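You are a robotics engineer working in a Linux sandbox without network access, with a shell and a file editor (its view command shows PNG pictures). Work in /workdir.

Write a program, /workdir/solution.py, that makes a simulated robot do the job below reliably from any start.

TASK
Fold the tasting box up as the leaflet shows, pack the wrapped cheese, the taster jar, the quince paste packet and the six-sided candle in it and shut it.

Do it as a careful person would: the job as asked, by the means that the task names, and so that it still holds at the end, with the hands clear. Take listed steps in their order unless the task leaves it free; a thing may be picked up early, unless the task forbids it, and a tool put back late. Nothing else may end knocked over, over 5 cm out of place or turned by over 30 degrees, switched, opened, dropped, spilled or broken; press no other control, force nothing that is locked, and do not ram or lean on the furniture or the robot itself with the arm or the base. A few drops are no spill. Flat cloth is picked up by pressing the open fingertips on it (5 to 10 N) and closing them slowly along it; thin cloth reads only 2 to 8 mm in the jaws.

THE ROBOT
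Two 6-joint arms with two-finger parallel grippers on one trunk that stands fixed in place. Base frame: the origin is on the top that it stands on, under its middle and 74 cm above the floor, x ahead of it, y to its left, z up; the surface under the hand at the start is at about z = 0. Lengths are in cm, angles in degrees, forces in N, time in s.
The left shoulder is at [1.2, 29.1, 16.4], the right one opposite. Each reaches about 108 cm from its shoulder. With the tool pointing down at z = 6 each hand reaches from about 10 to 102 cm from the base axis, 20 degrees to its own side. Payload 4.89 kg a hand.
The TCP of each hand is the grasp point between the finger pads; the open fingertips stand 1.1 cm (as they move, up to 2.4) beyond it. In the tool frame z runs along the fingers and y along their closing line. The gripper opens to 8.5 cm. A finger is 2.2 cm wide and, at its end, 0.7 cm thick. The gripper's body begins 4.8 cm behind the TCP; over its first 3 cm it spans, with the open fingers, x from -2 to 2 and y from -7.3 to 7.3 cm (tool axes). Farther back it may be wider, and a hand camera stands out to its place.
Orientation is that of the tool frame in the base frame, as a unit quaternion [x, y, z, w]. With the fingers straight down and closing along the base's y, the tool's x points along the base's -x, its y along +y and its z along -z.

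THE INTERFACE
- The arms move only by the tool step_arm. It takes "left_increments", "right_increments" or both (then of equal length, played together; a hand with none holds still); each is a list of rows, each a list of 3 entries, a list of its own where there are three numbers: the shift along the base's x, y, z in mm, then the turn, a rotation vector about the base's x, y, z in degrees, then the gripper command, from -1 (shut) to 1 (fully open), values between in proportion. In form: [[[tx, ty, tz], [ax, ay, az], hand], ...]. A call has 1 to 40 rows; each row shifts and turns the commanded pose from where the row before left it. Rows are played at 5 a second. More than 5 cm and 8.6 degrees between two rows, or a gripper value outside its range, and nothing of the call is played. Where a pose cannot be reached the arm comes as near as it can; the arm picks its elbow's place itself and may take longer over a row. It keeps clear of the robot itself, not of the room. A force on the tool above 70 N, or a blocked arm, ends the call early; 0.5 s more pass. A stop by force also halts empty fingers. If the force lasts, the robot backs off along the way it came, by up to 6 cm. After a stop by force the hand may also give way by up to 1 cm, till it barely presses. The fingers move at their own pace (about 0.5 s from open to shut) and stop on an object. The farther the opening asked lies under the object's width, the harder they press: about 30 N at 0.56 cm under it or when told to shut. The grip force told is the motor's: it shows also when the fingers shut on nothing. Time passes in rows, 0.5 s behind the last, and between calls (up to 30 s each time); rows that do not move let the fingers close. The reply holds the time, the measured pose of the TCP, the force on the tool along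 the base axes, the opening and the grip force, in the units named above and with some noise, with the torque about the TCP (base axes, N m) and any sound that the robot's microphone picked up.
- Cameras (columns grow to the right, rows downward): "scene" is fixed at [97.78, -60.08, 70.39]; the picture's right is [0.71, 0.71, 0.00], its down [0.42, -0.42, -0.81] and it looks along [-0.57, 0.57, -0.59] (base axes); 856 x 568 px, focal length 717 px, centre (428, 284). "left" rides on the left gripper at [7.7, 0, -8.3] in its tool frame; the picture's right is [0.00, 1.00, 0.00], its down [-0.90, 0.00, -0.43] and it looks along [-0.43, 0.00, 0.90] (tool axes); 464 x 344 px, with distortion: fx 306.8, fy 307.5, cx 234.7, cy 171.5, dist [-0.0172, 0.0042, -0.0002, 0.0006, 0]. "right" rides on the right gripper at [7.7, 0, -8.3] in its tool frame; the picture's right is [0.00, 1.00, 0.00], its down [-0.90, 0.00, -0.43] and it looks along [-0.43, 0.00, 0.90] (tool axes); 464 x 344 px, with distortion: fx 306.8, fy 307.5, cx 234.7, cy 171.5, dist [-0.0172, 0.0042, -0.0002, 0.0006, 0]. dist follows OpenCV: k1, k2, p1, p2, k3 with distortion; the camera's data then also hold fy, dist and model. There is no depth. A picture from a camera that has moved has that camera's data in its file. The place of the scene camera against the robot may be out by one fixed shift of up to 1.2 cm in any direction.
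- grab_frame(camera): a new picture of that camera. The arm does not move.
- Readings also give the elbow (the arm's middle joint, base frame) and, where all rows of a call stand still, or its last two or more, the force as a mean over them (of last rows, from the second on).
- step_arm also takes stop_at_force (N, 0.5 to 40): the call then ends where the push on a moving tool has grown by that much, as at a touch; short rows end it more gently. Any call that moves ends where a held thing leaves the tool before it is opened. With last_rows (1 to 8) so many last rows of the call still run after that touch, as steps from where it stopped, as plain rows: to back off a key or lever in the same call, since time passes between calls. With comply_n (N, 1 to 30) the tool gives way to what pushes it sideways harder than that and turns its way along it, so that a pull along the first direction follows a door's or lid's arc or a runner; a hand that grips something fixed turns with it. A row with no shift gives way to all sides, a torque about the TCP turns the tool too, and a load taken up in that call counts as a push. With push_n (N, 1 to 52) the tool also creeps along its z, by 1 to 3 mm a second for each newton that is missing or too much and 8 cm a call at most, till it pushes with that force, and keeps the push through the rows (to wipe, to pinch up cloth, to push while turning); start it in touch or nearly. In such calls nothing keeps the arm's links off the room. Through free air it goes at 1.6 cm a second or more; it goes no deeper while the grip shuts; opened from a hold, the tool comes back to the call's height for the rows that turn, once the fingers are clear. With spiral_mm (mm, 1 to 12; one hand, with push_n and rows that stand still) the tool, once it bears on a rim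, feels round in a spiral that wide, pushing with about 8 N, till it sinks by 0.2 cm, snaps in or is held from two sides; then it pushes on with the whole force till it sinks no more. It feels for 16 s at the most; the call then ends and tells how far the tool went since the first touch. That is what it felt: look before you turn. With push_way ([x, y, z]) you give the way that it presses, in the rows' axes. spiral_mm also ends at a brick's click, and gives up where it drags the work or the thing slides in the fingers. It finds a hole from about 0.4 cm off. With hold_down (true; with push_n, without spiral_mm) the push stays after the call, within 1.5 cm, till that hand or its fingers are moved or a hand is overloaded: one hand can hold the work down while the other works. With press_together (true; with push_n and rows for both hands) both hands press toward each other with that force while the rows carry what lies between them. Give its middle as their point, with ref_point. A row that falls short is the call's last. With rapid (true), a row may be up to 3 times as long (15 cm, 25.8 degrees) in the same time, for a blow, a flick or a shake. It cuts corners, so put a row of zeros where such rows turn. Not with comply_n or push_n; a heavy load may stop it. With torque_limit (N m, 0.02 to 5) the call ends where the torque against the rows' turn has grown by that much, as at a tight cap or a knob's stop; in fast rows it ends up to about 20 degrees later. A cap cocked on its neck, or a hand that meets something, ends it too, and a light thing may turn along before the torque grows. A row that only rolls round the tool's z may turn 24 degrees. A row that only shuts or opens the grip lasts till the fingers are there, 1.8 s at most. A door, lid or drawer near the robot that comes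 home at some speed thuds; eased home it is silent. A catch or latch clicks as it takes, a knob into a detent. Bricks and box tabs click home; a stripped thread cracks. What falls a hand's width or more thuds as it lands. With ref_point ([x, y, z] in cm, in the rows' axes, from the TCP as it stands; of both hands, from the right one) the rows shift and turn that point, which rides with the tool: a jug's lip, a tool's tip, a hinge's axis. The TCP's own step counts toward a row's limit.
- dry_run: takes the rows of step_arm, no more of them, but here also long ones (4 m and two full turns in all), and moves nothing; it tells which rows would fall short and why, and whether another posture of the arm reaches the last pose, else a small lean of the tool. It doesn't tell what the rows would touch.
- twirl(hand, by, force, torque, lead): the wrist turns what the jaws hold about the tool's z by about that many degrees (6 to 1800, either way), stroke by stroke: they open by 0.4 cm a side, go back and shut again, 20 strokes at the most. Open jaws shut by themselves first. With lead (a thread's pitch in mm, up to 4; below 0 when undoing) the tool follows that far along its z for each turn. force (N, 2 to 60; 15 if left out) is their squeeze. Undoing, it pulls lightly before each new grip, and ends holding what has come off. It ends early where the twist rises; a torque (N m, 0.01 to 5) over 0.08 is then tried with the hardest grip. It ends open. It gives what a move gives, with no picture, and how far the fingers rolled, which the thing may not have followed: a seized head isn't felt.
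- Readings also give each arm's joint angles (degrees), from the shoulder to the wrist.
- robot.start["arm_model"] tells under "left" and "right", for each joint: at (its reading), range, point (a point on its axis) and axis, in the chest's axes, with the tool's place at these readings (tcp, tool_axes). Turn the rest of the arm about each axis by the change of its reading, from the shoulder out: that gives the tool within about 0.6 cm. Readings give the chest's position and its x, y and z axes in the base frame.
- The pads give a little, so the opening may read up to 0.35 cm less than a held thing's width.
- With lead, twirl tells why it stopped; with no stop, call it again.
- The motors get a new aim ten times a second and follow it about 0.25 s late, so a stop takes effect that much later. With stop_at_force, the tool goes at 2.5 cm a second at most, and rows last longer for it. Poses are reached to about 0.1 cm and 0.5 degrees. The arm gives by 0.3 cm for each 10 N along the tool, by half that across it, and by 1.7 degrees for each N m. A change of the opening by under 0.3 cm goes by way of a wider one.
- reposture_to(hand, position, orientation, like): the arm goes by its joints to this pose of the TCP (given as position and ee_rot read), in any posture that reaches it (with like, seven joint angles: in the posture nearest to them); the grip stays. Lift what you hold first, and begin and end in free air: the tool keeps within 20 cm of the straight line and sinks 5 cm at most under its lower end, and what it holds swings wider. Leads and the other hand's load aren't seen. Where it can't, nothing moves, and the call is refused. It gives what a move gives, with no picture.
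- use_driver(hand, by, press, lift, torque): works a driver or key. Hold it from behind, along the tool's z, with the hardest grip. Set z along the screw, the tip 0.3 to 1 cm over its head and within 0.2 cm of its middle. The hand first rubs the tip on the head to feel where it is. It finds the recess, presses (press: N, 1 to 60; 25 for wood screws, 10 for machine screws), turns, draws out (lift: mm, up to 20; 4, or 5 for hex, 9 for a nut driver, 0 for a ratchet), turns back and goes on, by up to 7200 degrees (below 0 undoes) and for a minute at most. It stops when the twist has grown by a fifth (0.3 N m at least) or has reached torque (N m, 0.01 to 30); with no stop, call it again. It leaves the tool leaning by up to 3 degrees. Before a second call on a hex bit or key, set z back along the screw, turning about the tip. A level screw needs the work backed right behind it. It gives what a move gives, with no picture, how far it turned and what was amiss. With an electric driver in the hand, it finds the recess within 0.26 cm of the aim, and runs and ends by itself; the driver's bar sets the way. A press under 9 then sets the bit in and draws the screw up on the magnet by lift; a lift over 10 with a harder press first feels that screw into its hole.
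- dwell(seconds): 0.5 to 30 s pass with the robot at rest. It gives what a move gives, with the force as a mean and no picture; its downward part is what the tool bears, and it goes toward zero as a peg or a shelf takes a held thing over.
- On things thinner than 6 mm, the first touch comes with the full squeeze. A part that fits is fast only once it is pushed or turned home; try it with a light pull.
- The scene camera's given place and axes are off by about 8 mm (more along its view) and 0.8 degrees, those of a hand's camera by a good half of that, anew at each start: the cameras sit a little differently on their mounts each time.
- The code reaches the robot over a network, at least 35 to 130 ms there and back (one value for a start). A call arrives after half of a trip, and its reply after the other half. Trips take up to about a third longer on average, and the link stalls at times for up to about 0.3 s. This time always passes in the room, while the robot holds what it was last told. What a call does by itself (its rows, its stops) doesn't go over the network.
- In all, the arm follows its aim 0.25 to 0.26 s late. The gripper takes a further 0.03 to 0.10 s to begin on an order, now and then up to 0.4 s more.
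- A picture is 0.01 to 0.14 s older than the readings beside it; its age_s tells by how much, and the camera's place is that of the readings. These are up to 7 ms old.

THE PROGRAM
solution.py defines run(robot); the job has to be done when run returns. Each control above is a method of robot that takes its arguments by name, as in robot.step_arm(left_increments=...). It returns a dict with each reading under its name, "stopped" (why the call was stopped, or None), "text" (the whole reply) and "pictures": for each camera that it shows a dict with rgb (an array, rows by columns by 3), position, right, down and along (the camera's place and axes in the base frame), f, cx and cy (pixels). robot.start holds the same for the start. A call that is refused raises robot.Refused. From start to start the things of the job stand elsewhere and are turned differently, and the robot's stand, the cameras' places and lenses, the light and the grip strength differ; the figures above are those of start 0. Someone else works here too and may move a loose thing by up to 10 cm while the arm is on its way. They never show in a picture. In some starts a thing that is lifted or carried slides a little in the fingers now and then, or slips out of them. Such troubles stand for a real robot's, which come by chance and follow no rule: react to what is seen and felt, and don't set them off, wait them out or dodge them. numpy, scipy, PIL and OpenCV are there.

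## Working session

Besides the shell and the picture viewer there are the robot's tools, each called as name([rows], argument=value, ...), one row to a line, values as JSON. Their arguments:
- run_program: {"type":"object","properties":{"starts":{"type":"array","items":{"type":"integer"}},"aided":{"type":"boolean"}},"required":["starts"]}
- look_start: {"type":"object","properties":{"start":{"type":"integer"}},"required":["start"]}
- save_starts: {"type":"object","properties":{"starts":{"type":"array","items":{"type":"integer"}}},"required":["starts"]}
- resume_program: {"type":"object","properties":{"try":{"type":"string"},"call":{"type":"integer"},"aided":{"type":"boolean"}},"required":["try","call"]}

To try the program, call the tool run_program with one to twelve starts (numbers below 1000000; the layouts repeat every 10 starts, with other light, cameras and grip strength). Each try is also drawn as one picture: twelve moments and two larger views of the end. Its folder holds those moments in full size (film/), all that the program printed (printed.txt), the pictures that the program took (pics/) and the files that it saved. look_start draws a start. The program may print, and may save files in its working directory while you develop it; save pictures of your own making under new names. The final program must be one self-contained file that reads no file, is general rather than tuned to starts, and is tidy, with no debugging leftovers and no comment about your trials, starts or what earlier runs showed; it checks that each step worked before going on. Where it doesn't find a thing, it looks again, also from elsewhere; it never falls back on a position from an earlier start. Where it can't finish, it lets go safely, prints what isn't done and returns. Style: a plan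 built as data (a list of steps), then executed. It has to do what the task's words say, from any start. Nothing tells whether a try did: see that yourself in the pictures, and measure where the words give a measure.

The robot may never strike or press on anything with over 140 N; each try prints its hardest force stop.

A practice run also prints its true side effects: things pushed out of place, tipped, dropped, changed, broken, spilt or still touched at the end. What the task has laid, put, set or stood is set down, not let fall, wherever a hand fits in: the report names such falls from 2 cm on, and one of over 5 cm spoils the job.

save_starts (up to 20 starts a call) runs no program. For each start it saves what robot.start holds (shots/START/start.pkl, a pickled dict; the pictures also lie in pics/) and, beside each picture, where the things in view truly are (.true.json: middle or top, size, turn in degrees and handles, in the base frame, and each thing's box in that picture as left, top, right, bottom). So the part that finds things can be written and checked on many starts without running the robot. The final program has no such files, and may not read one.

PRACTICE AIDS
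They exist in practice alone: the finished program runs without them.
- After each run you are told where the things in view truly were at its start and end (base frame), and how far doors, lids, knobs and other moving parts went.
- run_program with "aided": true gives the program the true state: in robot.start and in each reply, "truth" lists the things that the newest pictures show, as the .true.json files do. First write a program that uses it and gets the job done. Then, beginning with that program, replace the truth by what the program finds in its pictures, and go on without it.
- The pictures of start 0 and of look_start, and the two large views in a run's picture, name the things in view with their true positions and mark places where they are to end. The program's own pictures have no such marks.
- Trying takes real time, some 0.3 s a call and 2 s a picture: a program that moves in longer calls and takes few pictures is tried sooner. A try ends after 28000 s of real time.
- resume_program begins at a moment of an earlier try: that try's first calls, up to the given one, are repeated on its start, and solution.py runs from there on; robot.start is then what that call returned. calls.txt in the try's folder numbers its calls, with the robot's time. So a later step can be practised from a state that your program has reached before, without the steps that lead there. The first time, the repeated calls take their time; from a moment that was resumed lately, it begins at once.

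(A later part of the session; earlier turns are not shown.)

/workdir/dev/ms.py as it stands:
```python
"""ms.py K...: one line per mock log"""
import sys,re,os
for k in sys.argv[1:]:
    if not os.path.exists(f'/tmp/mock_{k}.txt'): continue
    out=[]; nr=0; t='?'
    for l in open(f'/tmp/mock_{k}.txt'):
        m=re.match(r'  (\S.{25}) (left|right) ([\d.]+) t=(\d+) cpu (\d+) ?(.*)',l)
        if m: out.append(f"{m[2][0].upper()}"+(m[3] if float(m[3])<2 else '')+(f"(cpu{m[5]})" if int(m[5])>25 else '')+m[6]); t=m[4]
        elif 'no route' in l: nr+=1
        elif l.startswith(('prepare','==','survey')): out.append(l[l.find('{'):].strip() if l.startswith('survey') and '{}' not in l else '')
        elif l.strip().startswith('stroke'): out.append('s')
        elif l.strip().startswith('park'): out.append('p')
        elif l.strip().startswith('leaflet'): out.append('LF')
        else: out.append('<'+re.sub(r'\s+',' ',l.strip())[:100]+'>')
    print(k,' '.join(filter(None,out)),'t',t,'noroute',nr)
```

```bash
cd /workdir; cat src/e_room.py src/b_motion.py
```

```text
# ---------------------------------------------------------------- planning

FEET = np.array([[0, 0, 6.3], [6, 42, 7.7], [6, -42, 7.7]])        # x, y, radius of the mast's and the arms' feet
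FENCE = 67.                                                        # the arms need this much room to each side
TIGHT, ROOMY, AMPLE = .6, 1.3, 4.                                  # clearances: to go on, to aim for, and enough

Part = namedtuple('Part', 'way helps')                             # key poses of one hand, and choices for the other
Variant = namedtuple('Variant', 'how parts')
Choice = namedtuple('Choice', 'score hand how ways helps')


def stacked(ways):
    """Ways of equal length as one pose of arrays."""
    return Pose(*(np.array([[pose[i] for pose in way] for way in ways]) for i in range(3)))


def spread_over(places, points):
    """Points of the box's frame at each of many places."""
    return np.asarray(points, float) @ np.swapaxes(turn(places[:, 2]), 1, 2) + (places * [1, 1, 0])[:, None]


def seen_from(places, points):
    """Points of the base frame in the box's frame at each of many places."""
    return (points - (places * [1, 1, 0])[:, None]) @ turn(places[:, 2])


def outlines(states, names=PANELS):
    return [corners[name] for corners, name in product(map(panel_corners, states), names)]


class Footprint:
    """How far it is from some convex outlines, seen from above."""

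    def __init__(self, some):
        chart = np.ones((400, 400), np.uint8)
        for corners in some:
            cv2.fillConvexPoly(chart, np.int32(np.rint(corners[:, 1::-1] * 2 + 200)), 0)
        self.far = np.minimum(cv2.distanceTransform(chart, cv2.DIST_L2, 5) / 2, 99)

    def gaps(self, places, circles):
        """The gap to each circle (x, y, radius) at each place."""
        cells = np.clip(np.rint(seen_from(places, circles * [1, 1, 0]) * 2 + 200), 0, 399).astype(int)
        return self.far[cells[..., 0], cells[..., 1]] - circles[:, 2]

    def passing(self, place, goals, circles):
        """The least gap to each circle on the straight slide to each goal."""
        return np.min([self.gaps(place + t * (goals - place), circles) for t in steps(1 / 12, 1, 1 / 12)], 0)

    def reachable(self, place, goals, circles):
        """Those goals to which a straight slide meets none of the circles."""
        return goals[(self.passing(place, goals, circles) >= np.minimum(self.gaps(place[None], circles) - .3, .6)).all(1)]


class Room:
    """What is known of the table and of all that is on it."""

    def __init__(self):
        self.table = self.place = self.leaflet = self.leaflet_home = None
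        self.fence, self.swing = (-FENCE, FENCE), dict.fromkeys(HANDS, JOINT_RANGE)
        self.angles, self.things, self.packed, self.locked, self.kept_free = {}, {}, {}, set(), []
        self.failures, self.random, self.passed = 0, np.random.default_rng(0), {hand: np.zeros((0, 6)) for hand in HANDS}

    def whim(self, *shape):
        """A little chance in each choice after a step has failed, so that the next try is not the same."""
        return self.failures * self.random.random(shape)

    def set_leaflet(self, place):
        """The shoulders cannot turn past where their housings would meet the leaflet."""
        self.leaflet, q = place, np.outer(np.arange(-171, 172), np.eye(6)[0])
        for hand in HANDS:
            barred = q[slab_gap(balls(hand, q, q[:, 1])[:, 3], leaflet_slabs(place)) < RADII[3] + .25, 0]
            self.swing[hand] = np.array([[barred[barred < 20].max(initial=-169) - 1, barred[barred > 20].min(initial=169) + 1],
                                         *JOINT_RANGE[1:]])

    def set_table(self, place, half):
        """The arms may reach a little beyond the table's ends; farther out there may be a wall."""
        self.table, ends = (place, half), place[1] + (np.abs(turn(place[2])[1, :2]) @ half + 11) * np.array([-1, 1])
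        self.fence = min(ends[0], -FENCE), max(ends[1], FENCE)

    def inside(self, points):
        """How far points lie inside the table's edge."""
        place, half = self.table
        return (half - np.abs((points[..., :2] - place[:2]) @ turn(place[2])[:2, :2])).min(-1)

    def fixed_circles(self):
        places = [place for place in (self.leaflet, *self.kept_free) if place is not None]
        return np.vstack([FEET, *(put(place, border(LEAFLET_FOOT, 2)[:, :3]) + [0, 0, .5] for place in places)])

    def packed_places(self):
        return {name: put(self.place, spot) for name, spot in self.packed.items()}

    def thing_circles(self, names):
        return np.reshape([[*self.things[name][:2], np.linalg.norm(THINGS[name].outline, axis=1).max()]
                           for name in names], (-1, 3))

    def slabs(self, things=(), box=False):
        """The leaflet, some things and, if asked for, those panels of the box that do not lie flat."""
        panels = box_slabs(self.place, self.angles) if box and self.place is not None else []
        return ((leaflet_slabs(self.leaflet) if self.leaflet is not None else [])
                + [thing_slab(name, self.things[name]) for name in things] + [slab for slab in panels if slab[0][2] > .8])

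    def clearance(self, hand, q, w, slabs):
        """An arm's balls, and how clear it is of its joints' stops, the table, the fence, the mast, itself and some slabs."""
        B = balls(hand, q, w)
        return B, np.nan_to_num(np.min([
            (np.minimum(B[..., 1] - self.fence[0], self.fence[1] - B[..., 1]) - RADII).min(-1),
            np.minimum(q - self.swing[hand][:, 0], self.swing[hand][:, 1] - q).min(-1) / 3,
            (B[..., 2] - RADII)[..., 2:-8].min(-1), gap(B, BERTH, MAST[:, :3], MAST[:, 3]) + 1,
            gap(B[..., OUTER, :], RADII[OUTER], B[..., ROOT, :], RADII[ROOT]) - 2.8,
            (slab_gap(B, slabs) - RADII)[..., 2:].min(-1)], 0), nan=-99)

    def clear_at(self, hand, poses, slabs):
        p, R, w = map(np.array, zip(*poses))
        return self.clearance(hand, joints(hand, p, R), w, slabs)

    def reach(self, hand, places, ways, slabs, tall=()):
        """An arm's balls and least clearance for each place of the box and each way."""
        ways, R = stacked(ways), turn(places[:, 2])[:, None, None]
        q = joints(hand, (R @ ways.p[..., None])[..., 0] + (places * [1, 1, 0])[:, None, None], R @ ways.R)
        B, clear = self.clearance(hand, q, ways.w, slabs)
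        if tall:
            links = seen_from(places, B[..., LINKS, :].reshape(len(places), -1, 3)).reshape(B[..., LINKS, :].shape)
            clear = np.fmin(clear, (slab_gap(links, tall) - RADII[LINKS]).min(-1))
        return B, np.where(np.ptp(q[..., 5], axis=-1) < 180, clear.min(-1), -99)

    def best_help(self, hand, places, part, slabs, tall, least, enough):
        """For each place, the clearance of a part with the best help of the other hand, and which that is."""
        B, own = (a[:, 0] for a in self.reach(hand, places, [part.way], slabs, tall))
        which = np.zeros(len(places), int)
        if part.helps is None:
            return own, which
        best, first = np.full(len(places), -99.), 0
        while first < len(part.helps):
            left = np.flatnonzero((own > least) & (best < np.minimum(own, enough)))
            if not len(left):
                break
            some = part.helps[first:first + 1 + 300 // len(left)]
            C, clear = self.reach(other(hand), places[left], some, slabs, tall)
            between = np.minimum(gap(B[left, None], BERTH, C[..., LINKS, :], BERTH[LINKS]),
                                 gap(B[left, None][..., LINKS, :], BERTH[LINKS], C[..., HAND, :], BERTH[HAND]))
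            clear = np.fmin(np.minimum(clear, np.minimum(own[left, None], enough)), between.min(-1) + .5)
            better = clear.max(1) > best[left]
            best[left[better]], which[left[better]] = clear.max(1)[better], first + clear.argmax(1)[better]
            first += len(some)
        return best, which

    def choose(self, step, things):
        """The best way to do a step where the box is, clear of some things; None if there is none."""
        here, slabs, best, top = self.place[None], self.slabs(things), None, -np.inf
        if (self.inside(put(self.place, step.rests)).min() < 0
                or step.sweep.gaps(here, self.fixed_circles()).min() < 0
                or step.sweep.gaps(here, self.thing_circles(things)).min(initial=9) < 0):
            return None
        for variant, hand in product(step.options, HANDS):
            shunned = self.whim()
            least = max(TIGHT, top + shunned)
            found = [self.best_help(hand, here, part, slabs, step.tall, least, AMPLE) for part in variant.parts]
            score = min(AMPLE, *(clear[0] for clear, _ in found))
            if score > least:
                top = score - shunned
                best = Choice(score, hand, variant.how, [part.way for part in variant.parts],
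                              [part.helps and part.helps[i[0]] for part, (_, i) in zip(variant.parts, found)])
        return best

    def suits(self, step, places, need):
        """Whether a step can be done at each of many places."""
        fit = ((self.inside(spread_over(places, step.rests)).min(1) > 1.2)
               & (step.footprint.gaps(places, self.fixed_circles()).min(1) > 1))
        done, slabs = np.zeros(len(places), bool), self.slabs()
        for variant, hand in product(step.options, HANDS):
            left = np.flatnonzero(fit & ~done)
            for part in variant.parts:
                if len(left):
                    left = left[self.best_help(hand, places[left], part, slabs, step.tall, need, need + .1)[0] > need]
            done[left] = True
        return done

    def in_the_way(self, goals):
        """For each goal, which things the box would meet as it slides there."""
        return Footprint(outlines([self.angles])).passing(self.place, goals, self.thing_circles(self.things)) < 1.5

    def better_place(self, coming, turns, least=0):
        """A place within a straight slide at which the next step, and as many more as may be, can be done."""
        moves = np.array(list(product(range(-24, 37, 2), range(-42, 43, 3), turns)))
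        goals = self.place + moves[np.linalg.norm(moves[:, :2], axis=1) >= least]
        goals = goals[self.inside(spread_over(goals, coming[0].rests)).min(1) > 1.2]
        goals = Footprint(outlines([self.angles])).reachable(self.place, goals, self.fixed_circles())
        for need in (ROOMY + .8, ROOMY + .2, TIGHT + .3):
            left = goals[self.suits(coming[0], goals, need)] if len(goals) else goals
            if len(left) >= 8:
                break
        if not len(left):
            return None
        cost = (np.linalg.norm((left - self.place)[:, :2], axis=1) + .3 * np.abs(left[:, 2] - self.place[2])
                + 25 * self.in_the_way(left).sum(1) + 4 * self.whim(len(left)))
        alive = np.argsort(cost)[:1500]
        for step in coming[1:]:
            if len(alive):
                alive = alive[self.suits(step, left[alive], need)]
                cost[alive] -= 8
        return left[cost.argmin()]

    def best_stroke(self, grips, place, move, own, slabs):
        """The hand, the grip and the largest part of a move that it can make with a thing of some `own` slabs."""
        places = place + steps(0, 1, 1 / 6)[:, None] * move
        ways, tall = [[moved(grip, 7 * UP), grip] for grip in grips], [slab for slab in own if slab[0][2] > 6]
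        clear = np.array([np.minimum.accumulate(self.reach(hand, places, ways, slabs, tall)[1]) for hand in HANDS])
        merit = np.where(clear > TIGHT, np.minimum(clear, AMPLE) + 4 * np.arange(7)[:, None] + 2 * self.whim(*clear.shape), -99)[:, 1:]
        hand, part, grip = np.unravel_index(merit.argmax(), merit.shape)
        return HANDS[hand], grips[grip], (part + 1) / 6 * (merit.max() > 0)

    def leaflet_stroke(self, goal):
        return self.best_stroke(LEAFLET_GRIPS, self.leaflet, goal - self.leaflet, leaflet_slabs(NOWHERE), box_slabs(self.place, self.angles))

    def leaflet_aside(self):
        """A place for the leaflet, a straight slide away, as far as may be from where both arms work well."""
        goals = self.leaflet + np.array(list(product(range(-40, 41, 2), range(-68, 69, 4), [0])))
        goals = goals[self.inside(spread_over(goals, border(LEAFLET_FOOT, 9)[:, :3])).min(1) > 2]
        blank = carried(panel_frames(self.place, self.angles), EDGE_PANEL, EDGE_POINT)[::3] * [1, 1, 0]
        foot = Footprint([LEAFLET_FOOT])
        goals = foot.reachable(self.leaflet, goals, np.vstack([FEET, self.thing_circles(self.things), blank]) + UP)
        far = foot.gaps(goals, np.array([[34, -12, 0], [34, 12, 0]])).sum(1)
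        return next((goal for goal in goals[np.argsort(-far)][:40] if self.leaflet_stroke(goal)[2] == 1), None)

    def free_places(self, name, goal, hands):
        """Places for a thing that are out of the box's way up to its goal, and that some hands can reach upright."""
        spots = np.array([(x, y, 2.6) for x in range(-30, 80, 3) for y in range(-84, 85, 3)])
        others = np.vstack([self.fixed_circles(), FEET[1:] + 9 * UP, self.thing_circles(self.things)])
        space = np.minimum(self.inside(spots) + 2.5, (np.linalg.norm((spots[:, None] - others)[..., :2], axis=2) - others[:, 2]).min(1))
        away = Footprint(outlines([{}])).gaps(self.place + steps(0, 1, 1 / 6)[:, None] * (goal - self.place), spots).min(0)
        cost = np.linalg.norm((spots - self.things[name])[:, :2], axis=1) - 4 * np.minimum(away, 18) - 12 * np.minimum(space, 9)
        cost += 80 * (spots[:, 0] < 10)
        places = np.array([(*spots[i, :2], yaw) for i in np.argsort(cost) if space[i] > 6.5 and away[i] > 5
                           for yaw in range(0, 360, 90)]).reshape(-1, 3)
        way = [moved(grasp(name), 10 * UP), grasp(name)]
        fit = {hand: self.reach(hand, places, [way], self.slabs())[1][:, 0] > 2 for hand in HANDS}
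        return np.vstack([places[:0], *(places[fit[hand] & fit[second]][:8] for hand in hands for second in HANDS)])

    def carries(self, name, goals, grips):
        """Ways to take a thing to one of some goals, the best first: hand, grip, and its places before and after."""
        starts = self.things[name] + np.outer(np.arange(0, 360, max(30, THINGS[name].period)), UP)
        others, found = [thing for thing in self.things if thing != name], []
        for grip, hand in product(grips, HANDS):
            wide = moved(grip, w=min(OPEN, grip.w + 2))
            first = self.reach(hand, starts, [[moved(wide, 10 * UP), wide]], self.slabs(others, box=True))[1][:, 0]
            second = self.reach(hand, goals, [[moved(grip, 10 * UP), grip]], self.slabs(others))[1][:, 0]
            spins = [joints(hand, put(place, grip.p), turn(place[2]) @ grip.R)[5] for place in (*starts, *goals)]
            swing = np.nan_to_num(np.abs(np.subtract.outer(spins[:len(starts)], spins[len(starts):])))
            clear = np.minimum.outer(first, second)
            far = np.linalg.norm((starts[0] - SHOULDER * MIRROR[hand])[:2]) + np.linalg.norm((goals - starts[0])[:, :2], axis=1)
            merit = np.minimum(clear, 3) - swing / 400 - 4 * grip.R[2, 2] - far / 40 - grip.w / 4 + self.whim(*clear.shape) / 2
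            i, j = np.unravel_index(np.where(clear > TIGHT, merit, -99).argmax(), merit.shape)
            if clear[i, j] > TIGHT:
                found.append((-merit[i, j], len(found), hand, grip, starts[i], goals[j]))
        return [way[2:] for way in sorted(found)]

    def route(self, hand, start, goal, second, w, room):
        """Joint angles from one pose to another that keep some `room` to all things and to the second arm's balls."""
        slabs = self.slabs(self.things, box=True)
        weights = np.array([1.6, 1.6, 1.2, .7, .7, .5])

        def clearance(q):
            B, clear = self.clearance(hand, q, np.full(len(q), w), slabs)
            return np.fmin(np.minimum(clear, (B[..., 2] - RADII)[:, -8:].min(1) - 1), apart(B, second))

        def free(a, b):
            q = np.linspace(a, b, 2 + int(np.abs((b - a) * weights).max() / 2))
            need = np.minimum(room, (ends - .15 + .04 * np.linalg.norm((q[:, None] - nodes[:2]) * weights, axis=2)).min(1))
            return (clearance(q) > need).all()

        vias = [moved(pose, up * UP) for up in (0, 5, 10, 16, 24) for pose in (start, goal)]
        nodes = joints(hand, np.array([pose.p for pose in vias]), np.array([pose.R for pose in vias]))
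        ends = clearance(nodes[:2])
        if ends[0] < -50 or ends[1] < 0:
            return None
        random = self.random
        for count in (0, 60) if room > 2 else (0, 60, 300):
            between = nodes[0] + random.random((count, 6)) * (nodes[1] - nodes[0])
            between[::3, 1:3] = random.uniform([-30, 50], [30, 110], (count // 3, 2))
            between[1::3, 1:3] = random.uniform([-45, 95], [-5, 145], (count // 3, 2))
            between += random.normal(0, [15, 10, 12, 0, 8, 30], (count, 6))
            between[:, 3] = between[:, 1] + between[:, 2] - random.uniform(*np.sort(nodes[:2] @ [0, 1, 1, -1, 0, 0]) + [-10, 10], count)
            nodes = np.vstack([nodes, between, self.passed[hand][:30 * (count == 60)]])
            nodes = np.vstack([nodes[:2], nodes[2:][clearance(nodes[2:]) > room + .2]])
            lengths = np.linalg.norm((nodes[:, None] - nodes) * weights, axis=2) + 8
            for _ in range(20 + count):
                cost, before = dijkstra(lengths, indices=1, return_predecessors=True)
                if np.isinf(cost[0]):
                    break
                path = [0]
                while path[-1] != 1:
                    path.append(before[path[-1]])
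                blocked = [(i, j) for i, j in zip(path, path[1:]) if not free(nodes[i], nodes[j])]
                if not blocked:
                    self.passed[hand] = np.vstack([nodes[path], self.passed[hand][:30]])
                    return nodes[path]
                for i, j in blocked:
                    lengths[i, j] = lengths[j, i] = 0
        return None


# ---------------------------------------------------------------- moving the arms

class Trouble(Exception):
    """A step did not go as planned."""


class OutOfReach(Trouble):
    """The controller did not let an arm go all the way."""


class NoWay(Trouble):
    """No way through free air was found for an arm."""


class Arms:
    """Plays lists of poses and keeps track of what the arms were told and what they feel."""

    def __init__(self, robot):
        self.robot = robot
        self.last = robot.start
        self.heard = []
        self.aim = {hand: self.pose(hand) for hand in HANDS}

    def pose(self, hand):
        R = Rotation.from_quat(self.last[hand + '_ee_rot']).as_matrix()
        return Pose(np.array(self.last[hand + '_position']), R, min(OPEN, self.width(hand)))

    def width(self, hand):
        return max(0., self.last[hand + '_grip_width'])

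    def force(self, hand):
        return np.array(self.last[hand + '_ft_force'])

    def settle(self, hand):
        """Takes the measured pose as the commanded one; true in free air and after a stop."""
        self.aim[hand] = moved(self.pose(hand), w=self.aim[hand].w)

    def rows(self, hand, way, speed):
        """The rows along a way, each with the pose that it ends at."""
        rows, a = [], self.aim[hand]
        for b in way:
            shift = b.p - a.p
            spin = Rotation.from_matrix(b.R @ a.R.T).as_rotvec(degrees=True)
            n = max(1, int(np.ceil(max(np.linalg.norm(shift) / speed, np.linalg.norm(spin) / 8))))
            row = [list(shift * 10 / n), list(spin / n), float(np.clip(2 * b.w / OPEN - 1, -1, 1))]
            rows += [(row, b)] * n
            a = b
        return rows

    def play(self, ways, speed=3., still=1, **options):
        """Moves along {hand: poses}; tells whether a touch that was asked for ended the move."""
        rows = {hand: self.rows(hand, way, speed) for hand, way in ways.items()}
        count = max(map(len, rows.values())) + still
        for some in rows.values():
            some += [([[0, 0, 0], [0, 0, 0], some[-1][0][2]], some[-1][1])] * (count - len(some))
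        for first in range(0, count, 40):
            part = {hand + '_increments': [row for row, _ in some[first:first + 40]] for hand, some in rows.items()}
            self.last = self.robot.step_arm(**part, **options)
            self.heard += re.findall(r'\w+', ' '.join(re.findall(r'heard: (.*)', self.last['text'])))
            stop = self.last['stopped']
            short = re.search(r'row \d+: ([^;]*); short by ([\d.]+) cm and ([\d.]+) degrees', self.last['text'])
            if short and not stop and max(float(short[2]), float(short[3]) / 6) > .45:
                self.aim.update({hand: moved(self.pose(hand), w=some[min(count, first + 40) - 1][1].w) for hand, some in rows.items()})
                raise OutOfReach(short[1])
            if not stop:
                continue
            row = re.search(r'row (\d+)', stop)
            done = min(count, first + (int(row.group(1)) if row else 1)) - 1
            for hand, some in rows.items():
                self.aim[hand] = moved(self.pose(hand), w=some[done][1].w)
            if 'as much as was asked' in stop:
                return True
            if 'left the tool' not in stop:
                raise Trouble(stop)
            rest = {hand: list({id(pose): pose for _, pose in some[done:]}.values()) for hand, some in rows.items()}
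            return self.play(rest, speed, still, **options)
        self.aim.update({hand: way[-1] for hand, way in ways.items()})
        return False

    def go(self, hand, *way, **options):
        return self.play({hand: list(way)}, **options)

    def shift(self, hand, by, w=None, **options):
        return self.go(hand, moved(self.aim[hand], by, w), **options)

    def touch(self, hand, by, force=3):
        return self.shift(hand, by, speed=.2, still=0, stop_at_force=force)

    def press(self, hand, direction, force, **options):
        self.shift(hand, 0, still=5, push_n=force, push_way=list(direction), **options)

    def back_off(self, hand, by, w=None):
        """Leaves a contact, in which the commanded pose may have crept."""
        self.shift(hand, by, w, still=2)
        self.settle(hand)
```

```bash
cd /workdir; cat src/a_geometry.py src/c_box.py; python3 dev/ms.py $(seq 10 69) | tail -70
```

```text
"""Folds the tasting box as its leaflet shows, packs the four things in it and shuts it."""
import re
from collections import namedtuple
from contextlib import suppress
from itertools import compress, product

import cv2
import numpy as np
from scipy.ndimage import map_coordinates
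from scipy.sparse.csgraph import dijkstra
from scipy.spatial.transform import Rotation

# ---------------------------------------------------------------- geometry (cm, degrees)

HANDS = ('left', 'right')
X, Y, UP = np.eye(3)
OPEN, FINGER = 8.5, 2.2                      # the widest opening and a finger's width
NOWHERE = (0, 0, 0)                          # the place at which a thing's own frame is the base frame

Pose = namedtuple('Pose', 'p R w')          # TCP, tool axes, opening


def sind(a):
    return np.sin(np.radians(a))


def cosd(a):
    return np.cos(np.radians(a))


def unit(v):
    return np.asarray(v, float) / np.linalg.norm(v)


def wrap(a):
    return (a + 180) % 360 - 180


def other(hand):
    return HANDS[hand == 'left']


def steps(a, b, size):
    """Values from a to b, both included, at most `size` apart."""
    return np.linspace(a, b, max(1, int(np.ceil(abs(b - a) / size))) + 1)


def turn(yaw):
    """Rotation matrices about the vertical."""
    c, s, o = cosd(yaw), sind(yaw), np.zeros_like(yaw, float)
    return np.stack([np.stack(row, -1) for row in ((c, -s, o), (s, c, o), (o, o, o + 1))], -2)


def put(place, points):
    """Points of a thing's own frame in the base frame; a place is (x, y, yaw)."""
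    return np.asarray(points, float) @ turn(place[2]).T + [place[0], place[1], 0]


def take(place, points):
    """Points of the base frame in a thing's own frame."""
    return (np.asarray(points, float) - [place[0], place[1], 0]) @ turn(place[2])


def tool(along, camera):
    """Tool axes with the fingers pointing `along` and the camera towards `camera`."""
    z = unit(along)
    x = unit(np.asarray(camera, float) - z * (z @ camera))
    return np.column_stack([x, np.cross(z, x), z])


def tip_length(w):
    """How far the fingertips stand beyond the TCP at an opening."""
    return np.sqrt(32.5 - (w / 2 - .6) ** 2) - 3.29


def tip_pose(tip, along, camera, w=0.):
    """The pose that has the middle between the fingertips at `tip`."""
    R = tool(along, camera)
    return Pose(np.asarray(tip, float) - tip_length(w) * R[:, 2], R, w)


def heading(azimuth):
    return np.array([cosd(azimuth), sind(azimuth), 0])


def leaning(tip, lean, azimuth, roll=0., w=0.):
    """A hand that leans towards an azimuth; its camera is `roll` degrees on from that side."""
    along = -UP * cosd(lean) - heading(azimuth) * sind(lean)
    return tip_pose(tip, along, cosd(roll) * heading(azimuth) + sind(roll) * heading(azimuth + 90), w)


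def placed(place, pose):
    return Pose(put(place, pose.p), turn(place[2]) @ pose.R, pose.w)


def moved(pose, shift=0., w=None):
    return Pose(pose.p + shift, pose.R, pose.w if w is None else w)


# ---------------------------------------------------------------- the arms

SHOULDER = np.array([6, 42, 16.39])
MIRROR = {'left': np.array([1., 1, 1]), 'right': np.array([1., -1, 1])}
JOINT_RANGE = np.array([[-170, 170], [-95, 112], [2, 164], [-66, 273], [12, 168], [-175, 175]], float)
UPPER, FORE, OFFSET, WRIST, REACH = 42.5, 39.2, 13.4, 10., 24.2


def dot(a, b):
    return (a * b).sum(-1)


def arm_plane(q1):
    o = np.zeros_like(q1)
    return np.stack([cosd(q1), -sind(q1), o], -1), np.stack([sind(q1), cosd(q1), o], -1)


def joints(hand, p, R):
    """Joint angles for tool poses (any leading shape); NaN where a pose is out of reach."""
    z, x = R[..., 2] * MIRROR[hand], R[..., 0] * MIRROR[hand]
    wrist = p * MIRROR[hand] - REACH * z - SHOULDER
    with np.errstate(invalid='ignore', divide='ignore'):
        q1 = -np.degrees(np.arctan2(wrist[..., 1], wrist[..., 0])
                         + np.arcsin(OFFSET / np.hypot(wrist[..., 0], wrist[..., 1])))
        e, n = arm_plane(q1)
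        q5 = np.degrees(np.arccos(-dot(z, n)))
        a = np.degrees(np.arctan2(-dot(z, e), -z[..., 2]))
        u = cosd(a)[..., None] * e - sind(a)[..., None] * UP
        r, h = dot(wrist - WRIST * u, e), wrist[..., 2] - WRIST * u[..., 2]
        q3 = np.degrees(np.arccos((r * r + h * h - UPPER ** 2 - FORE ** 2) / (2 * UPPER * FORE)))
    q2 = np.degrees(np.arctan2(r, h) - np.arctan2(FORE * sind(q3), UPPER + FORE * cosd(q3)))
    q6 = np.degrees(np.arctan2(dot(np.cross(u, x), z), -dot(u, x)))
    return np.stack([wrap(q1), q2, q3, (q2 + q3 - a + 66) % 360 - 66, q5, q6], -1)


def skeleton(q):
    """The left arm's sideways axis, elbow, wrist point, wrist axis and tool axes z and x."""
    c = [q[..., i, None] for i in range(6)]
    e, n = arm_plane(q[..., 0])
    elbow = SHOULDER + UPPER * (sind(c[1]) * e + cosd(c[1]) * UP)
    wrist = elbow + FORE * (sind(c[1] + c[2]) * e + cosd(c[1] + c[2]) * UP)
    a = c[1] + c[2] - c[3]
    u = cosd(a) * e - sind(a) * UP
    z = -sind(c[4]) * (sind(a) * e + cosd(a) * UP) - cosd(c[4]) * n
    return n, elbow, wrist, u, z, np.cross(z, u) * sind(c[5]) - u * cosd(c[5])


def tool_at(hand, q):
    n, _, wrist, u, z, x = skeleton(q)
    z, x = z * MIRROR[hand], x * MIRROR[hand]
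    return (wrist - OFFSET * n + WRIST * u) * MIRROR[hand] + REACH * z, np.stack([x, np.cross(z, x), z], -1)


# The arm as balls: first the links from the shoulder out, then the gripper, last the fingers.
LINK_RADII = [7, 6.5] + [6.3] * 2 + [5.2] * 6 + [5.8] * 3 + [4.2] * 7 + [4.4] * 6
GRIPPER = np.array([[0, 0, -26.5, 4.2], [0, 0, -21.5, 4.3], [0, 0, -16.5, 4.1], [0, 0, -12, 3.9], [0, 0, -8, 3.7],
                    [8.2, 0, -9.5, 2.6], [5, 0, -11, 1.8], [-4.2, 1.2, -9.8, 2.1], [-4.2, -1.2, -9.8, 2.1]])
RADII = np.array(LINK_RADII + list(GRIPPER[:, 3]) + [1.9, 1.6, 1.1, 1.1] * 2)
BERTH = RADII + np.pad([0, .5, 1, 1.3, 1, 1, 1.3, 2, 3, 4, .5, 1.5, 4.2] + [.5] * 7 + [2, 1.5, 1.5, .5, .3], (0, 18))    # kept by the controller
ROOT, OUTER, LINKS, HAND = slice(0, 8), slice(20, None), slice(0, len(LINK_RADII)), slice(len(LINK_RADII), None)
FINGERS = np.isin(np.arange(len(RADII)), len(RADII) - np.array([1, 2, 5, 6]))


def hand_balls(tcp, x, z, w):
    y, w = np.cross(z, x), np.asarray(w, float)[..., None]
    tip = tip_length(w)
    finger = ((4.5 + .13 * w, -5.8), (1.9 + .38 * w, tip - 5.6), (w / 2 + .2, tip - 2.8), (w / 2 + .1, tip - .9))
    return np.stack([tcp + a * x + b * y + c * z for a, b, c, _ in GRIPPER]
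                    + [tcp + s * b * y + c * z for s in (1, -1) for b, c in finger], -2)


def balls(hand, q, w):
    """Middles of the arm's balls for joint angles (..., 6) and openings (...)."""
    n, elbow, wrist, u, z, x = skeleton(q)
    top = SHOULDER + 0 * n
    links = ([top - 11 * UP, top + UP, top - 8 * n, top - 15.5 * n]
             + [top + (elbow - top) * t - 13.8 * n for t in np.arange(1, 7) / 7]
             + [elbow - d * n for d in (2, 8, 14.5)]
             + [elbow + (wrist - elbow) * t - .7 * n for t in np.arange(1, 8) / 8]
             + [wrist - d * n for d in (-1.5, 3.5, 8.5)]
             + [wrist - OFFSET * n + d * u for d in (-1.5, 2.5, 6.5)])
    tcp = wrist - OFFSET * n + WRIST * u + REACH * z
    return np.concatenate([np.stack(links, -2), hand_balls(tcp, x, z, w)], -2) * MIRROR[hand]


def arm_balls(hand, poses):
    """The balls of an arm in each of some poses."""
    p, R, w = map(np.array, zip(*poses))
    return balls(hand, joints(hand, p, R), w)


def gap(a, ra, b, rb):
    """The least distance between two sets of balls."""
    d2 = dot(a, a)[..., :, None] + dot(b, b)[..., None, :] - 2 * a @ np.swapaxes(b, -1, -2)
    return (np.sqrt(np.maximum(d2, 0)) - ra[:, None] - rb).min((-1, -2))


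def apart(a, b):
    """How far the balls of two arms are from where the controller stops them."""
    return gap(a, BERTH, b, BERTH) + .5


MAST = np.array([[0, 0, 2.5, 6.2], [5, 0, 10.5, 3.8], [0, 0, 10.5, 4], [-6, 0, 10.5, 3.8]]
                + [[-.2 * (z - 13), 0, z, 3.2] for z in range(15, 90, 5)])


# ---------------------------------------------------------------- the box, the leaflet and the things

# The box's frame has its origin under the middle of the base and y towards the lid.
RIGHT, LEFT, BACK, FRONT = 1, -1, 1, -1
SIDE_NAME, END_NAME = {RIGHT: 'right', LEFT: 'left'}, {BACK: 'back', FRONT: 'front'}
CARD, WALL, LID, FLAP, WING = .3, 5.3, 18.29, 4.4, 4.5
SIDE_X, EAR_Y, FRONT_Y, BACK_Y, WING_X = 9.12, 9.3, -9.7, 9.65, 8.7
LID_Y = BACK_Y + WALL
FLAP_Y = LID_Y + LID

Panel = namedtuple('Panel', 'parent at out outline')       # the crease's place and the way from it to the panel


def both_sides(*half):
    return list(half) + [(-x, y) for x, y in reversed(half)]


PANELS = {
    'base': Panel(None, (0, BACK_Y), (0, -1), both_sides((9.16, -9.8), (9.16, BACK_Y))),
    'front wall': Panel('base', (0, FRONT_Y), (0, -1), both_sides((9.26, -15), (9.26, FRONT_Y))),
    'wall top': Panel('front wall', (0, -15), (0, -1), both_sides((8.9, -15.62), (8.9, -15))),
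    'inner wall': Panel('wall top', (0, -15.62), (0, -1), both_sides((8.6, -20.8), (8.9, -15.62))),
    'back wall': Panel('base', (0, BACK_Y), (0, 1), both_sides((9.16, BACK_Y), (9.16, LID_Y))),
    'lid': Panel('back wall', (0, LID_Y), (0, 1), both_sides((WING_X, LID_Y), (WING_X, FLAP_Y))),
    'flap': Panel('lid', (0, FLAP_Y), (0, 1), both_sides((8.25, FLAP_Y), (7.05, 37.68))),
}
for side, word in SIDE_NAME.items():
    PANELS[f'{word} side'] = Panel('base', (side * SIDE_X, 0), (side, 0), np.array(
        [(SIDE_X, -EAR_Y), (14.48, -EAR_Y), (14.48, EAR_Y), (SIDE_X, EAR_Y)]) * (side, 1))
    PANELS[f'{word} wing'] = Panel('lid', (side * WING_X, 0), (side, 0), np.array(
        [(WING_X, 15.3), (10, 15.85), (11.2, 17), (12.4, 18.8), (13.25, 20.6), (13.25, 30.75), (WING_X, 32.55)]) * (side, 1))
    for end, which in END_NAME.items():
        PANELS[f'{word} {which} ear'] = Panel(f'{word} side', (0, end * EAR_Y), (0, end), np.array(
            [(9.32, EAR_Y), (14.26, EAR_Y), (14.26, 13.3), (13.3, 15.27), (9.32, 15.27)]) * (side, end))


def panel_frames(place, angles):
    """For each panel the rotation and shift from the flat blank to the base frame."""
    frames = {None: (turn(place[2]), put(place, [0, 0, 0]))}
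    for name, panel in PANELS.items():
        R, t = frames[panel.parent]
        x, y = panel.out
        K, a = np.array([[0, 0, -x], [0, 0, -y], [x, y, 0]]), angles.get(name, 0)
        bend, at = np.eye(3) + sind(a) * K + (1 - cosd(a)) * K @ K, np.array([*panel.at, CARD / 2])
        frames[name] = R @ bend, t + R @ (at - bend @ at)
    return frames


def panel_corners(angles):
    """The corners of each panel in the box's frame."""
    frames = panel_frames((0, 0, 0), angles)
    return {name: np.asarray(panel.outline) @ frames[name][0][:, :2].T + frames[name][1] for name, panel in PANELS.items()}


def box_slabs(place, angles):
    """The panels as slabs: middle, axes and half sizes."""
    frames, slabs = panel_frames(place, angles), []
    for name, panel in PANELS.items():
        (R, t), low, high = frames[name], np.min(panel.outline, 0), np.max(panel.outline, 0)
        slabs.append((R @ [*(low + high) / 2, CARD / 2] + t, R, np.array([*(high - low) / 2, CARD / 2])))
    return slabs


def slab_gap(points, slabs):
    """The distance from each point to the nearest slab."""
    least = np.full(points.shape[:-1], 99. ** 2)
    for middle, R, half in slabs:
        beyond = np.maximum(np.abs((points - middle) @ R) - half, 0)
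        least = np.minimum(least, np.einsum('...i,...i', beyond, beyond))
    return np.sqrt(least)


# The leaflet's frame has its origin under the middle of its foot and y towards its back.
BOARD_WIDTH, BOARD_LENGTH, BOARD_SLOPE, FOOT = 42., 29.7, 63., 19.3
BOARD_EDGE, BOARD_UP = -FOOT / 2 * Y, np.array([0, cosd(BOARD_SLOPE), sind(BOARD_SLOPE)])
LEAFLET_FOOT = np.array(both_sides((BOARD_WIDTH / 2, -FOOT / 2), (BOARD_WIDTH / 2, FOOT / 2)))
LEAFLET_GRIPS = [tip_pose(BOARD_EDGE + BOARD_UP * (BOARD_LENGTH - 3), -BOARD_UP, camera * X, 6) for camera in (1, -1)]


def leaflet_slabs(place):
    R = turn(place[2])
    board = R @ np.column_stack([X, BOARD_UP, np.cross(X, BOARD_UP)])
    return [(put(place, BOARD_EDGE + BOARD_UP * BOARD_LENGTH / 2), board, np.array([BOARD_WIDTH / 2, BOARD_LENGTH / 2, .3])),
            (put(place, [0, 0, 0]), R, np.array([BOARD_WIDTH / 2, FOOT / 2, .5])),
            (put(place, [0, 3.4, 7]), R, np.array([1, 5, 7]))]


def polygon(corners, width):
    """A regular outline that is `width` across its flats, with a flat towards x."""
    a = (np.arange(corners) + .5) * 360 / corners
    return np.column_stack([cosd(a), sind(a)]) * width / 2 / cosd(180 / corners)


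# Each thing is gripped across its own x; after `period` degrees it looks the same again.
Thing = namedtuple('Thing', 'outline height period middle rim')
THINGS = {
    'cheese': Thing(polygon(24, 5.2), 2.8, 15, 'white', 'white'),
    'jar': Thing(polygon(24, 4.8), 3.1, 15, 'white', 'yellow'),
    'quince paste': Thing(np.array(both_sides((2.2, -3.3), (2.2, 3.3))), 2.4, 180, 'red', 'red'),
    'candle': Thing(polygon(6, 4.3), 2.6, 60, 'yellow', 'yellow'),
}


def thing_slab(name, place):
    thing = THINGS[name]
    return put(place, [0, 0, thing.height / 2]), turn(place[2]), np.array([*thing.outline.max(0), thing.height / 2])


def grasp(name, lean=0, roll=0, spin=0):
    """The hand's pose on a thing, in the thing's frame; with a spin of 90 it grips the thing's length."""
    tip = 1.7 * UP - .8 * (UP * cosd(lean) + Y * sind(lean)) + .6 * sind(lean) * UP
    return placed((0, 0, spin), leaning(tip, lean, 90, roll, 2 * THINGS[name].outline[:, int(spin == 90)].max()))


def all_grasps(name):
    return [grasp(name, *how) for how in product((0, 20, 35, 48), (0, 180), (0, 90)[:1 + (THINGS[name].period == 180)])]
10 s L s L R R R s R L L L L L L L L p L L L L <left 0 calls 319> t 858 noroute 2
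11 s s L R s R s R R R L L L s L R L L p L L L L s L <left 0 calls 345> t 946 noroute 2
12 L L1.9 s R R L R L L L L p s L L R L R R L s L <left 0 calls 317> t 871 noroute 10
13 L s L R p s R L R L L s L L L L L L L p L L s L <left 0 calls 334> t 902 noroute 3
14 L s R R R L R1.1 L L L L s R L R L p R R L s L <left 0 calls 316> t 881 noroute 3
15 R s L R R R R1.6 s L s L L R L L R L p L p L s L s L1.2 <left 0 calls 345> t 949 noroute 1
16 L s L R R L R L p s L L L L L L L p L L L s L <left 0 calls 325> t 892 noroute 1
17 R p s R R R R R L L L L s R L R R{'arms': -1.0} R R L s L <left 0 calls 316> t 863 noroute 4
18 LF s s L s L L L s L s L s R R s R R R R L L L p L R s L1.5 LF <left 0 calls 382> t 1076 noroute 1
19 R L R R R s R s R L R s R L R R R L L s L1.1(cpu48) s L1.7 <left 0 calls 329> t 931 noroute 3
20 R L R s R R s R s R L s L R L L p R R p R p R s L1.5 s L1.2 <left 0 calls 361> t 983 noroute 2
21 s R L R s R R R L L L L s p R L L L L L L L <left 0 calls 320> t 877 noroute 1
22 L s L R R L R L p s L L L L L p L L L L L s L <left 0 calls 329> t 916 noroute 2
23 R p s L R s R L p R1.8 L L s L L L L L L p L p L L s L <left 0 calls 356> t 949 noroute 4
24 L p s R R s R R s R L s L L R s L L L L p L p L L s L <left 0 calls 360> t 974 noroute 1
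25 R1.4 L R R1.6 R s R p s R1.0{'arms': -0.1} L s L R L R R R L L LF <fold the lid forward: there is no room for it> <fold the lid forward: there is no room for it> <fold the lid forward: there is no room for it> <fold the lid forward: there is no room for it> <fold the lid forward: there is no room for it> <fold the lid forward: there is no room for it> <TROUBLE Stop()> <left 2 calls 305> t 809 noroute 1
26 L s R R s R L R L L s L R L L L p L L L L s L <left 0 calls 322> t 878 noroute 3
27 R s L R R L R L L L L s L L p L p L L p L L s L <left 0 calls 332> t 889 noroute 3
28 LF p p s s s s L L L L L s L{'arms': -0.1} s R s R s R R R R p L R L L R s R0.9{'arms': -0.2} LF <left 0 calls 408> t 1109 noroute 4
29 s s s s s L R s R R R s R L L L L s R L R R p L L L s L1.5 <left 0 calls 370> t 1007 noroute 2
30 R L R R1.5 R s R s R L R s R L L p R R L L s L1.0(cpu37) s L1.1 <left 0 calls 334> t 907 noroute 3
31 s L R s R R R p s R L L L L L L <pack the cheese: the cheese cannot be moved to a better place> <pack the cheese: the cheese cannot be moved to a better place> s <pack the cheese: the cheese cannot be moved to a better place> <pack the cheese: the cheese cannot be moved to a better place> s <pack the cheese: the cheese cannot be moved to a better place> <pack the cheese: the cheese cannot be moved to a better place> <TROUBLE Stop()> <left 6 calls 282> t 663 noroute 2
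32 L s L R R L R0.6 L L L L s R L R L R p R L s L <left 0 calls 318> t 874 noroute 2
33 R p s L R s R R s R L s L L R p s L L L L L L s L{'room right': -0.4} s L <left 0 calls 361> t 1012 noroute 3
34 L s L R p s R R s R L s L L R p s L L L L L p L s L s L <left 0 calls 366> t 998 noroute 7
35 R s L R R R p R s L s L L R L L R L L p L s L s L1.0 <left 0 calls 343> t 930 noroute 1
36 L s R R s R R s R L L s L R L L L p L p L L L s L <left 0 calls 344> t 951 noroute 1
37 R s L R R L R L L p s L R L L p L L L L L s L <left 0 calls 327> t 905 noroute 4
38 LF p p s s s s s s L1.0 L s <TROUBLE OverflowError('high - low range exceeds valid bounds') etween[:, 3] = between[:, 1] + betwee> <~~~~~~~~~~~~~~^^^^^^^^^^^^^^^^^^^^^^^^^^^^^^^^^^^^^^^^^^^^^^^^^^^^^^^^^^^^^^> <File "numpy/random/_generator.pyx", line 1096, in numpy.random._generator.Generator.uniform> <OverflowError: high - low range exceeds valid bounds> <> <left 16 calls 154> t 397 noroute 0
39 R L R s R R s R s R L R s R L R R L p L L s L1.6(cpu31) s L1.7 <left 0 calls 340> t 907 noroute 1
40 R L R s R R R s R L R1.6 s R L L p L L L L s L s L1.6 <left 0 calls 331> t 885 noroute 2
41 R L R s R R s R LF L L L L L1.9 L L L L L s L s L LF <left 0 calls 334> t 879 noroute 1
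42 L s R R R L R L R s L L L L R R R R L s L <left 0 calls 303> t 819 noroute 2
43 R s R R s R1.5 R s R L s L L R s L L L L L p L L1.6 s L <left 0 calls 341> t 913 noroute 3
44 L s R R s R R s R L s L L L s L L L p L p L L L s L <left 0 calls 350> t 940 noroute 2
45 R L R R0.6 R R0.9 s L s L L R L L R R L p L s L s L1.5 <left 0 calls 323> t 871 noroute 1
46 R s R R R R p R L L L L s L L R R p R R L s L <left 0 calls 327> t 884 noroute 2
47 R s R R R L R L L L R p s L L L L L L L s L <left 0 calls 316> t 889 noroute 3
48 LF p s s L1.7 L s L L L L R R R R L R p R L p R L R <shut the box: there is no room for it> <shut the box: there is no room for it> <shut the box: there is no room for it> <shut the box: there is no room for it> <shut the box: there is no room for it> <shut the box: there is no room for it> <TROUBLE Stop()> <left 1 calls 343> t 940 noroute 4
49 R1.8 s L R R R R s R1.8 L1.9 s L R L R R R p L L LF s L(cpu68) s L1.6 LF <left 0 calls 358> t 957 noroute 0
50 R L R R R R s R L R s R L R L L L p L s L s L1.3 <left 0 calls 329> t 895 noroute 2
51 L R s R R R s R L L L L L L p L L p L L L L <left 0 calls 317> t 846 noroute 3
52 L L1.8 R R R R L L1.9 s L L L L R R R R L s L <left 0 calls 298> t 809 noroute 1
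53 p p s s L s R1.5 R s R1.7 R LF <roll the inner wall over and click its tabs home: there is no room for it> <roll the inner wall over and click its tabs home: there is no room for it> <roll the inner wall over and click its tabs home: there is no room for it> <roll the inner wall over and click its tabs home: there is no room for it> <roll the inner wall over and click its tabs home: there is no room for it> <roll the inner wall over and click its tabs home: there is no room for it> <TROUBLE Stop()> <left 13 calls 166> t 408 noroute 1
54 L p s R R s R L R L L s L R L L L L p L L L s L <left 0 calls 333> t 918 noroute 2
55 R L R R R R p s R L L R L R L L L p L s R s R <left 0 calls 324> t 845 noroute 1
56 L s R R R L R L L L R s L L L L L L L s L1.8 <left 0 calls 310> t 850 noroute 2
57 R s R R R R R L s L L L s R L p R p R R R L s L <left 0 calls 331> t 896 noroute 3
58 LF s s s s L R s L L L L R R R L L R R p L R L R <shut the box: there is no room for it> <shut the box: there is no room for it> <shut the box: there is no room for it> <shut the box: there is no room for it> <shut the box: there is no room for it> <shut the box: there is no room for it> <TROUBLE Stop()> <left 1 calls 337> t 944 noroute 5
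59 R L R s R R R1.2 s R L1.5 s L R L R L L L L s L1.6(cpu39) s L1.5 <left 0 calls 327> t 896 noroute 1
60 {'room right': -2.1} s L R1.9 s R R1.5 R s R L L L s L R1.1 L p L <pack the jar: the jar cannot be moved to a better place> <pack the jar: the jar cannot be moved to a better place> s <pack the jar: the jar cannot be moved to a better place> <pack the jar: the jar cannot be moved to a better place> s <pack the jar: the jar cannot be moved to a better place> <pack the jar: the jar cannot be moved to a better place> <TROUBLE Stop()> <left 5 calls 303> t 756 noroute 1
61 R1.6 L R R R s R s R L R1.8 s R L R L L L <pack the candle: the candle cannot be moved to a better place> <pack the candle: the candle cannot be moved to a better place> s <pack the candle: the candle cannot be moved to a better place> <pack the candle: the candle cannot be moved to a better place> s <pack the candle: the candle cannot be moved to a better place> <pack the candle: the candle cannot be moved to a better place> <TROUBLE Stop()> <left 3 calls 302> t 715 noroute 1
62 L s R R R R R L L L L s L L R R R R L s L <left 0 calls 305> t 830 noroute 4
63 R p s L R s R R s R L s L L R p s L L L L L p L s L s L <left 0 calls 367> t 995 noroute 5
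64 L s L R R L R L s L L L L L L L L L L s L <left 0 calls 310> t 878 noroute 3
65 R L R R1.4 R s R s R s L L R L R R R R p R LF <fold the lid forward: there is no room for it> <fold the lid forward: there is no room for it> <fold the lid forward: there is no room for it> <fold the lid forward: there is no room for it> <fold the lid forward: there is no room for it> <fold the lid forward: there is no room for it> <TROUBLE Stop()> <left 2 calls 301> t 784 noroute 2
66 L s R R R R R L s L L s L L L R p R R p R L s L <left 0 calls 330> t 868 noroute 2
67 R s R R p s R L R L L s L L L L p L L L L L s L <left 0 calls 345> t 993 noroute 4
68 LF <fold up the right side: there is no room for it> <fold up the right side: there is no room for it> <fold up the right side: there is no room for it> <fold up the right side: there is no room for it> <fold up the right side: there is no room for it> <fold up the right side: there is no room for it> <TROUBLE Stop()> <left 18 calls 33> t ? noroute 0
69 R L R R R s R s R L R s R L L L L L L s L s L <left 0 calls 323> t 863 noroute 1
```

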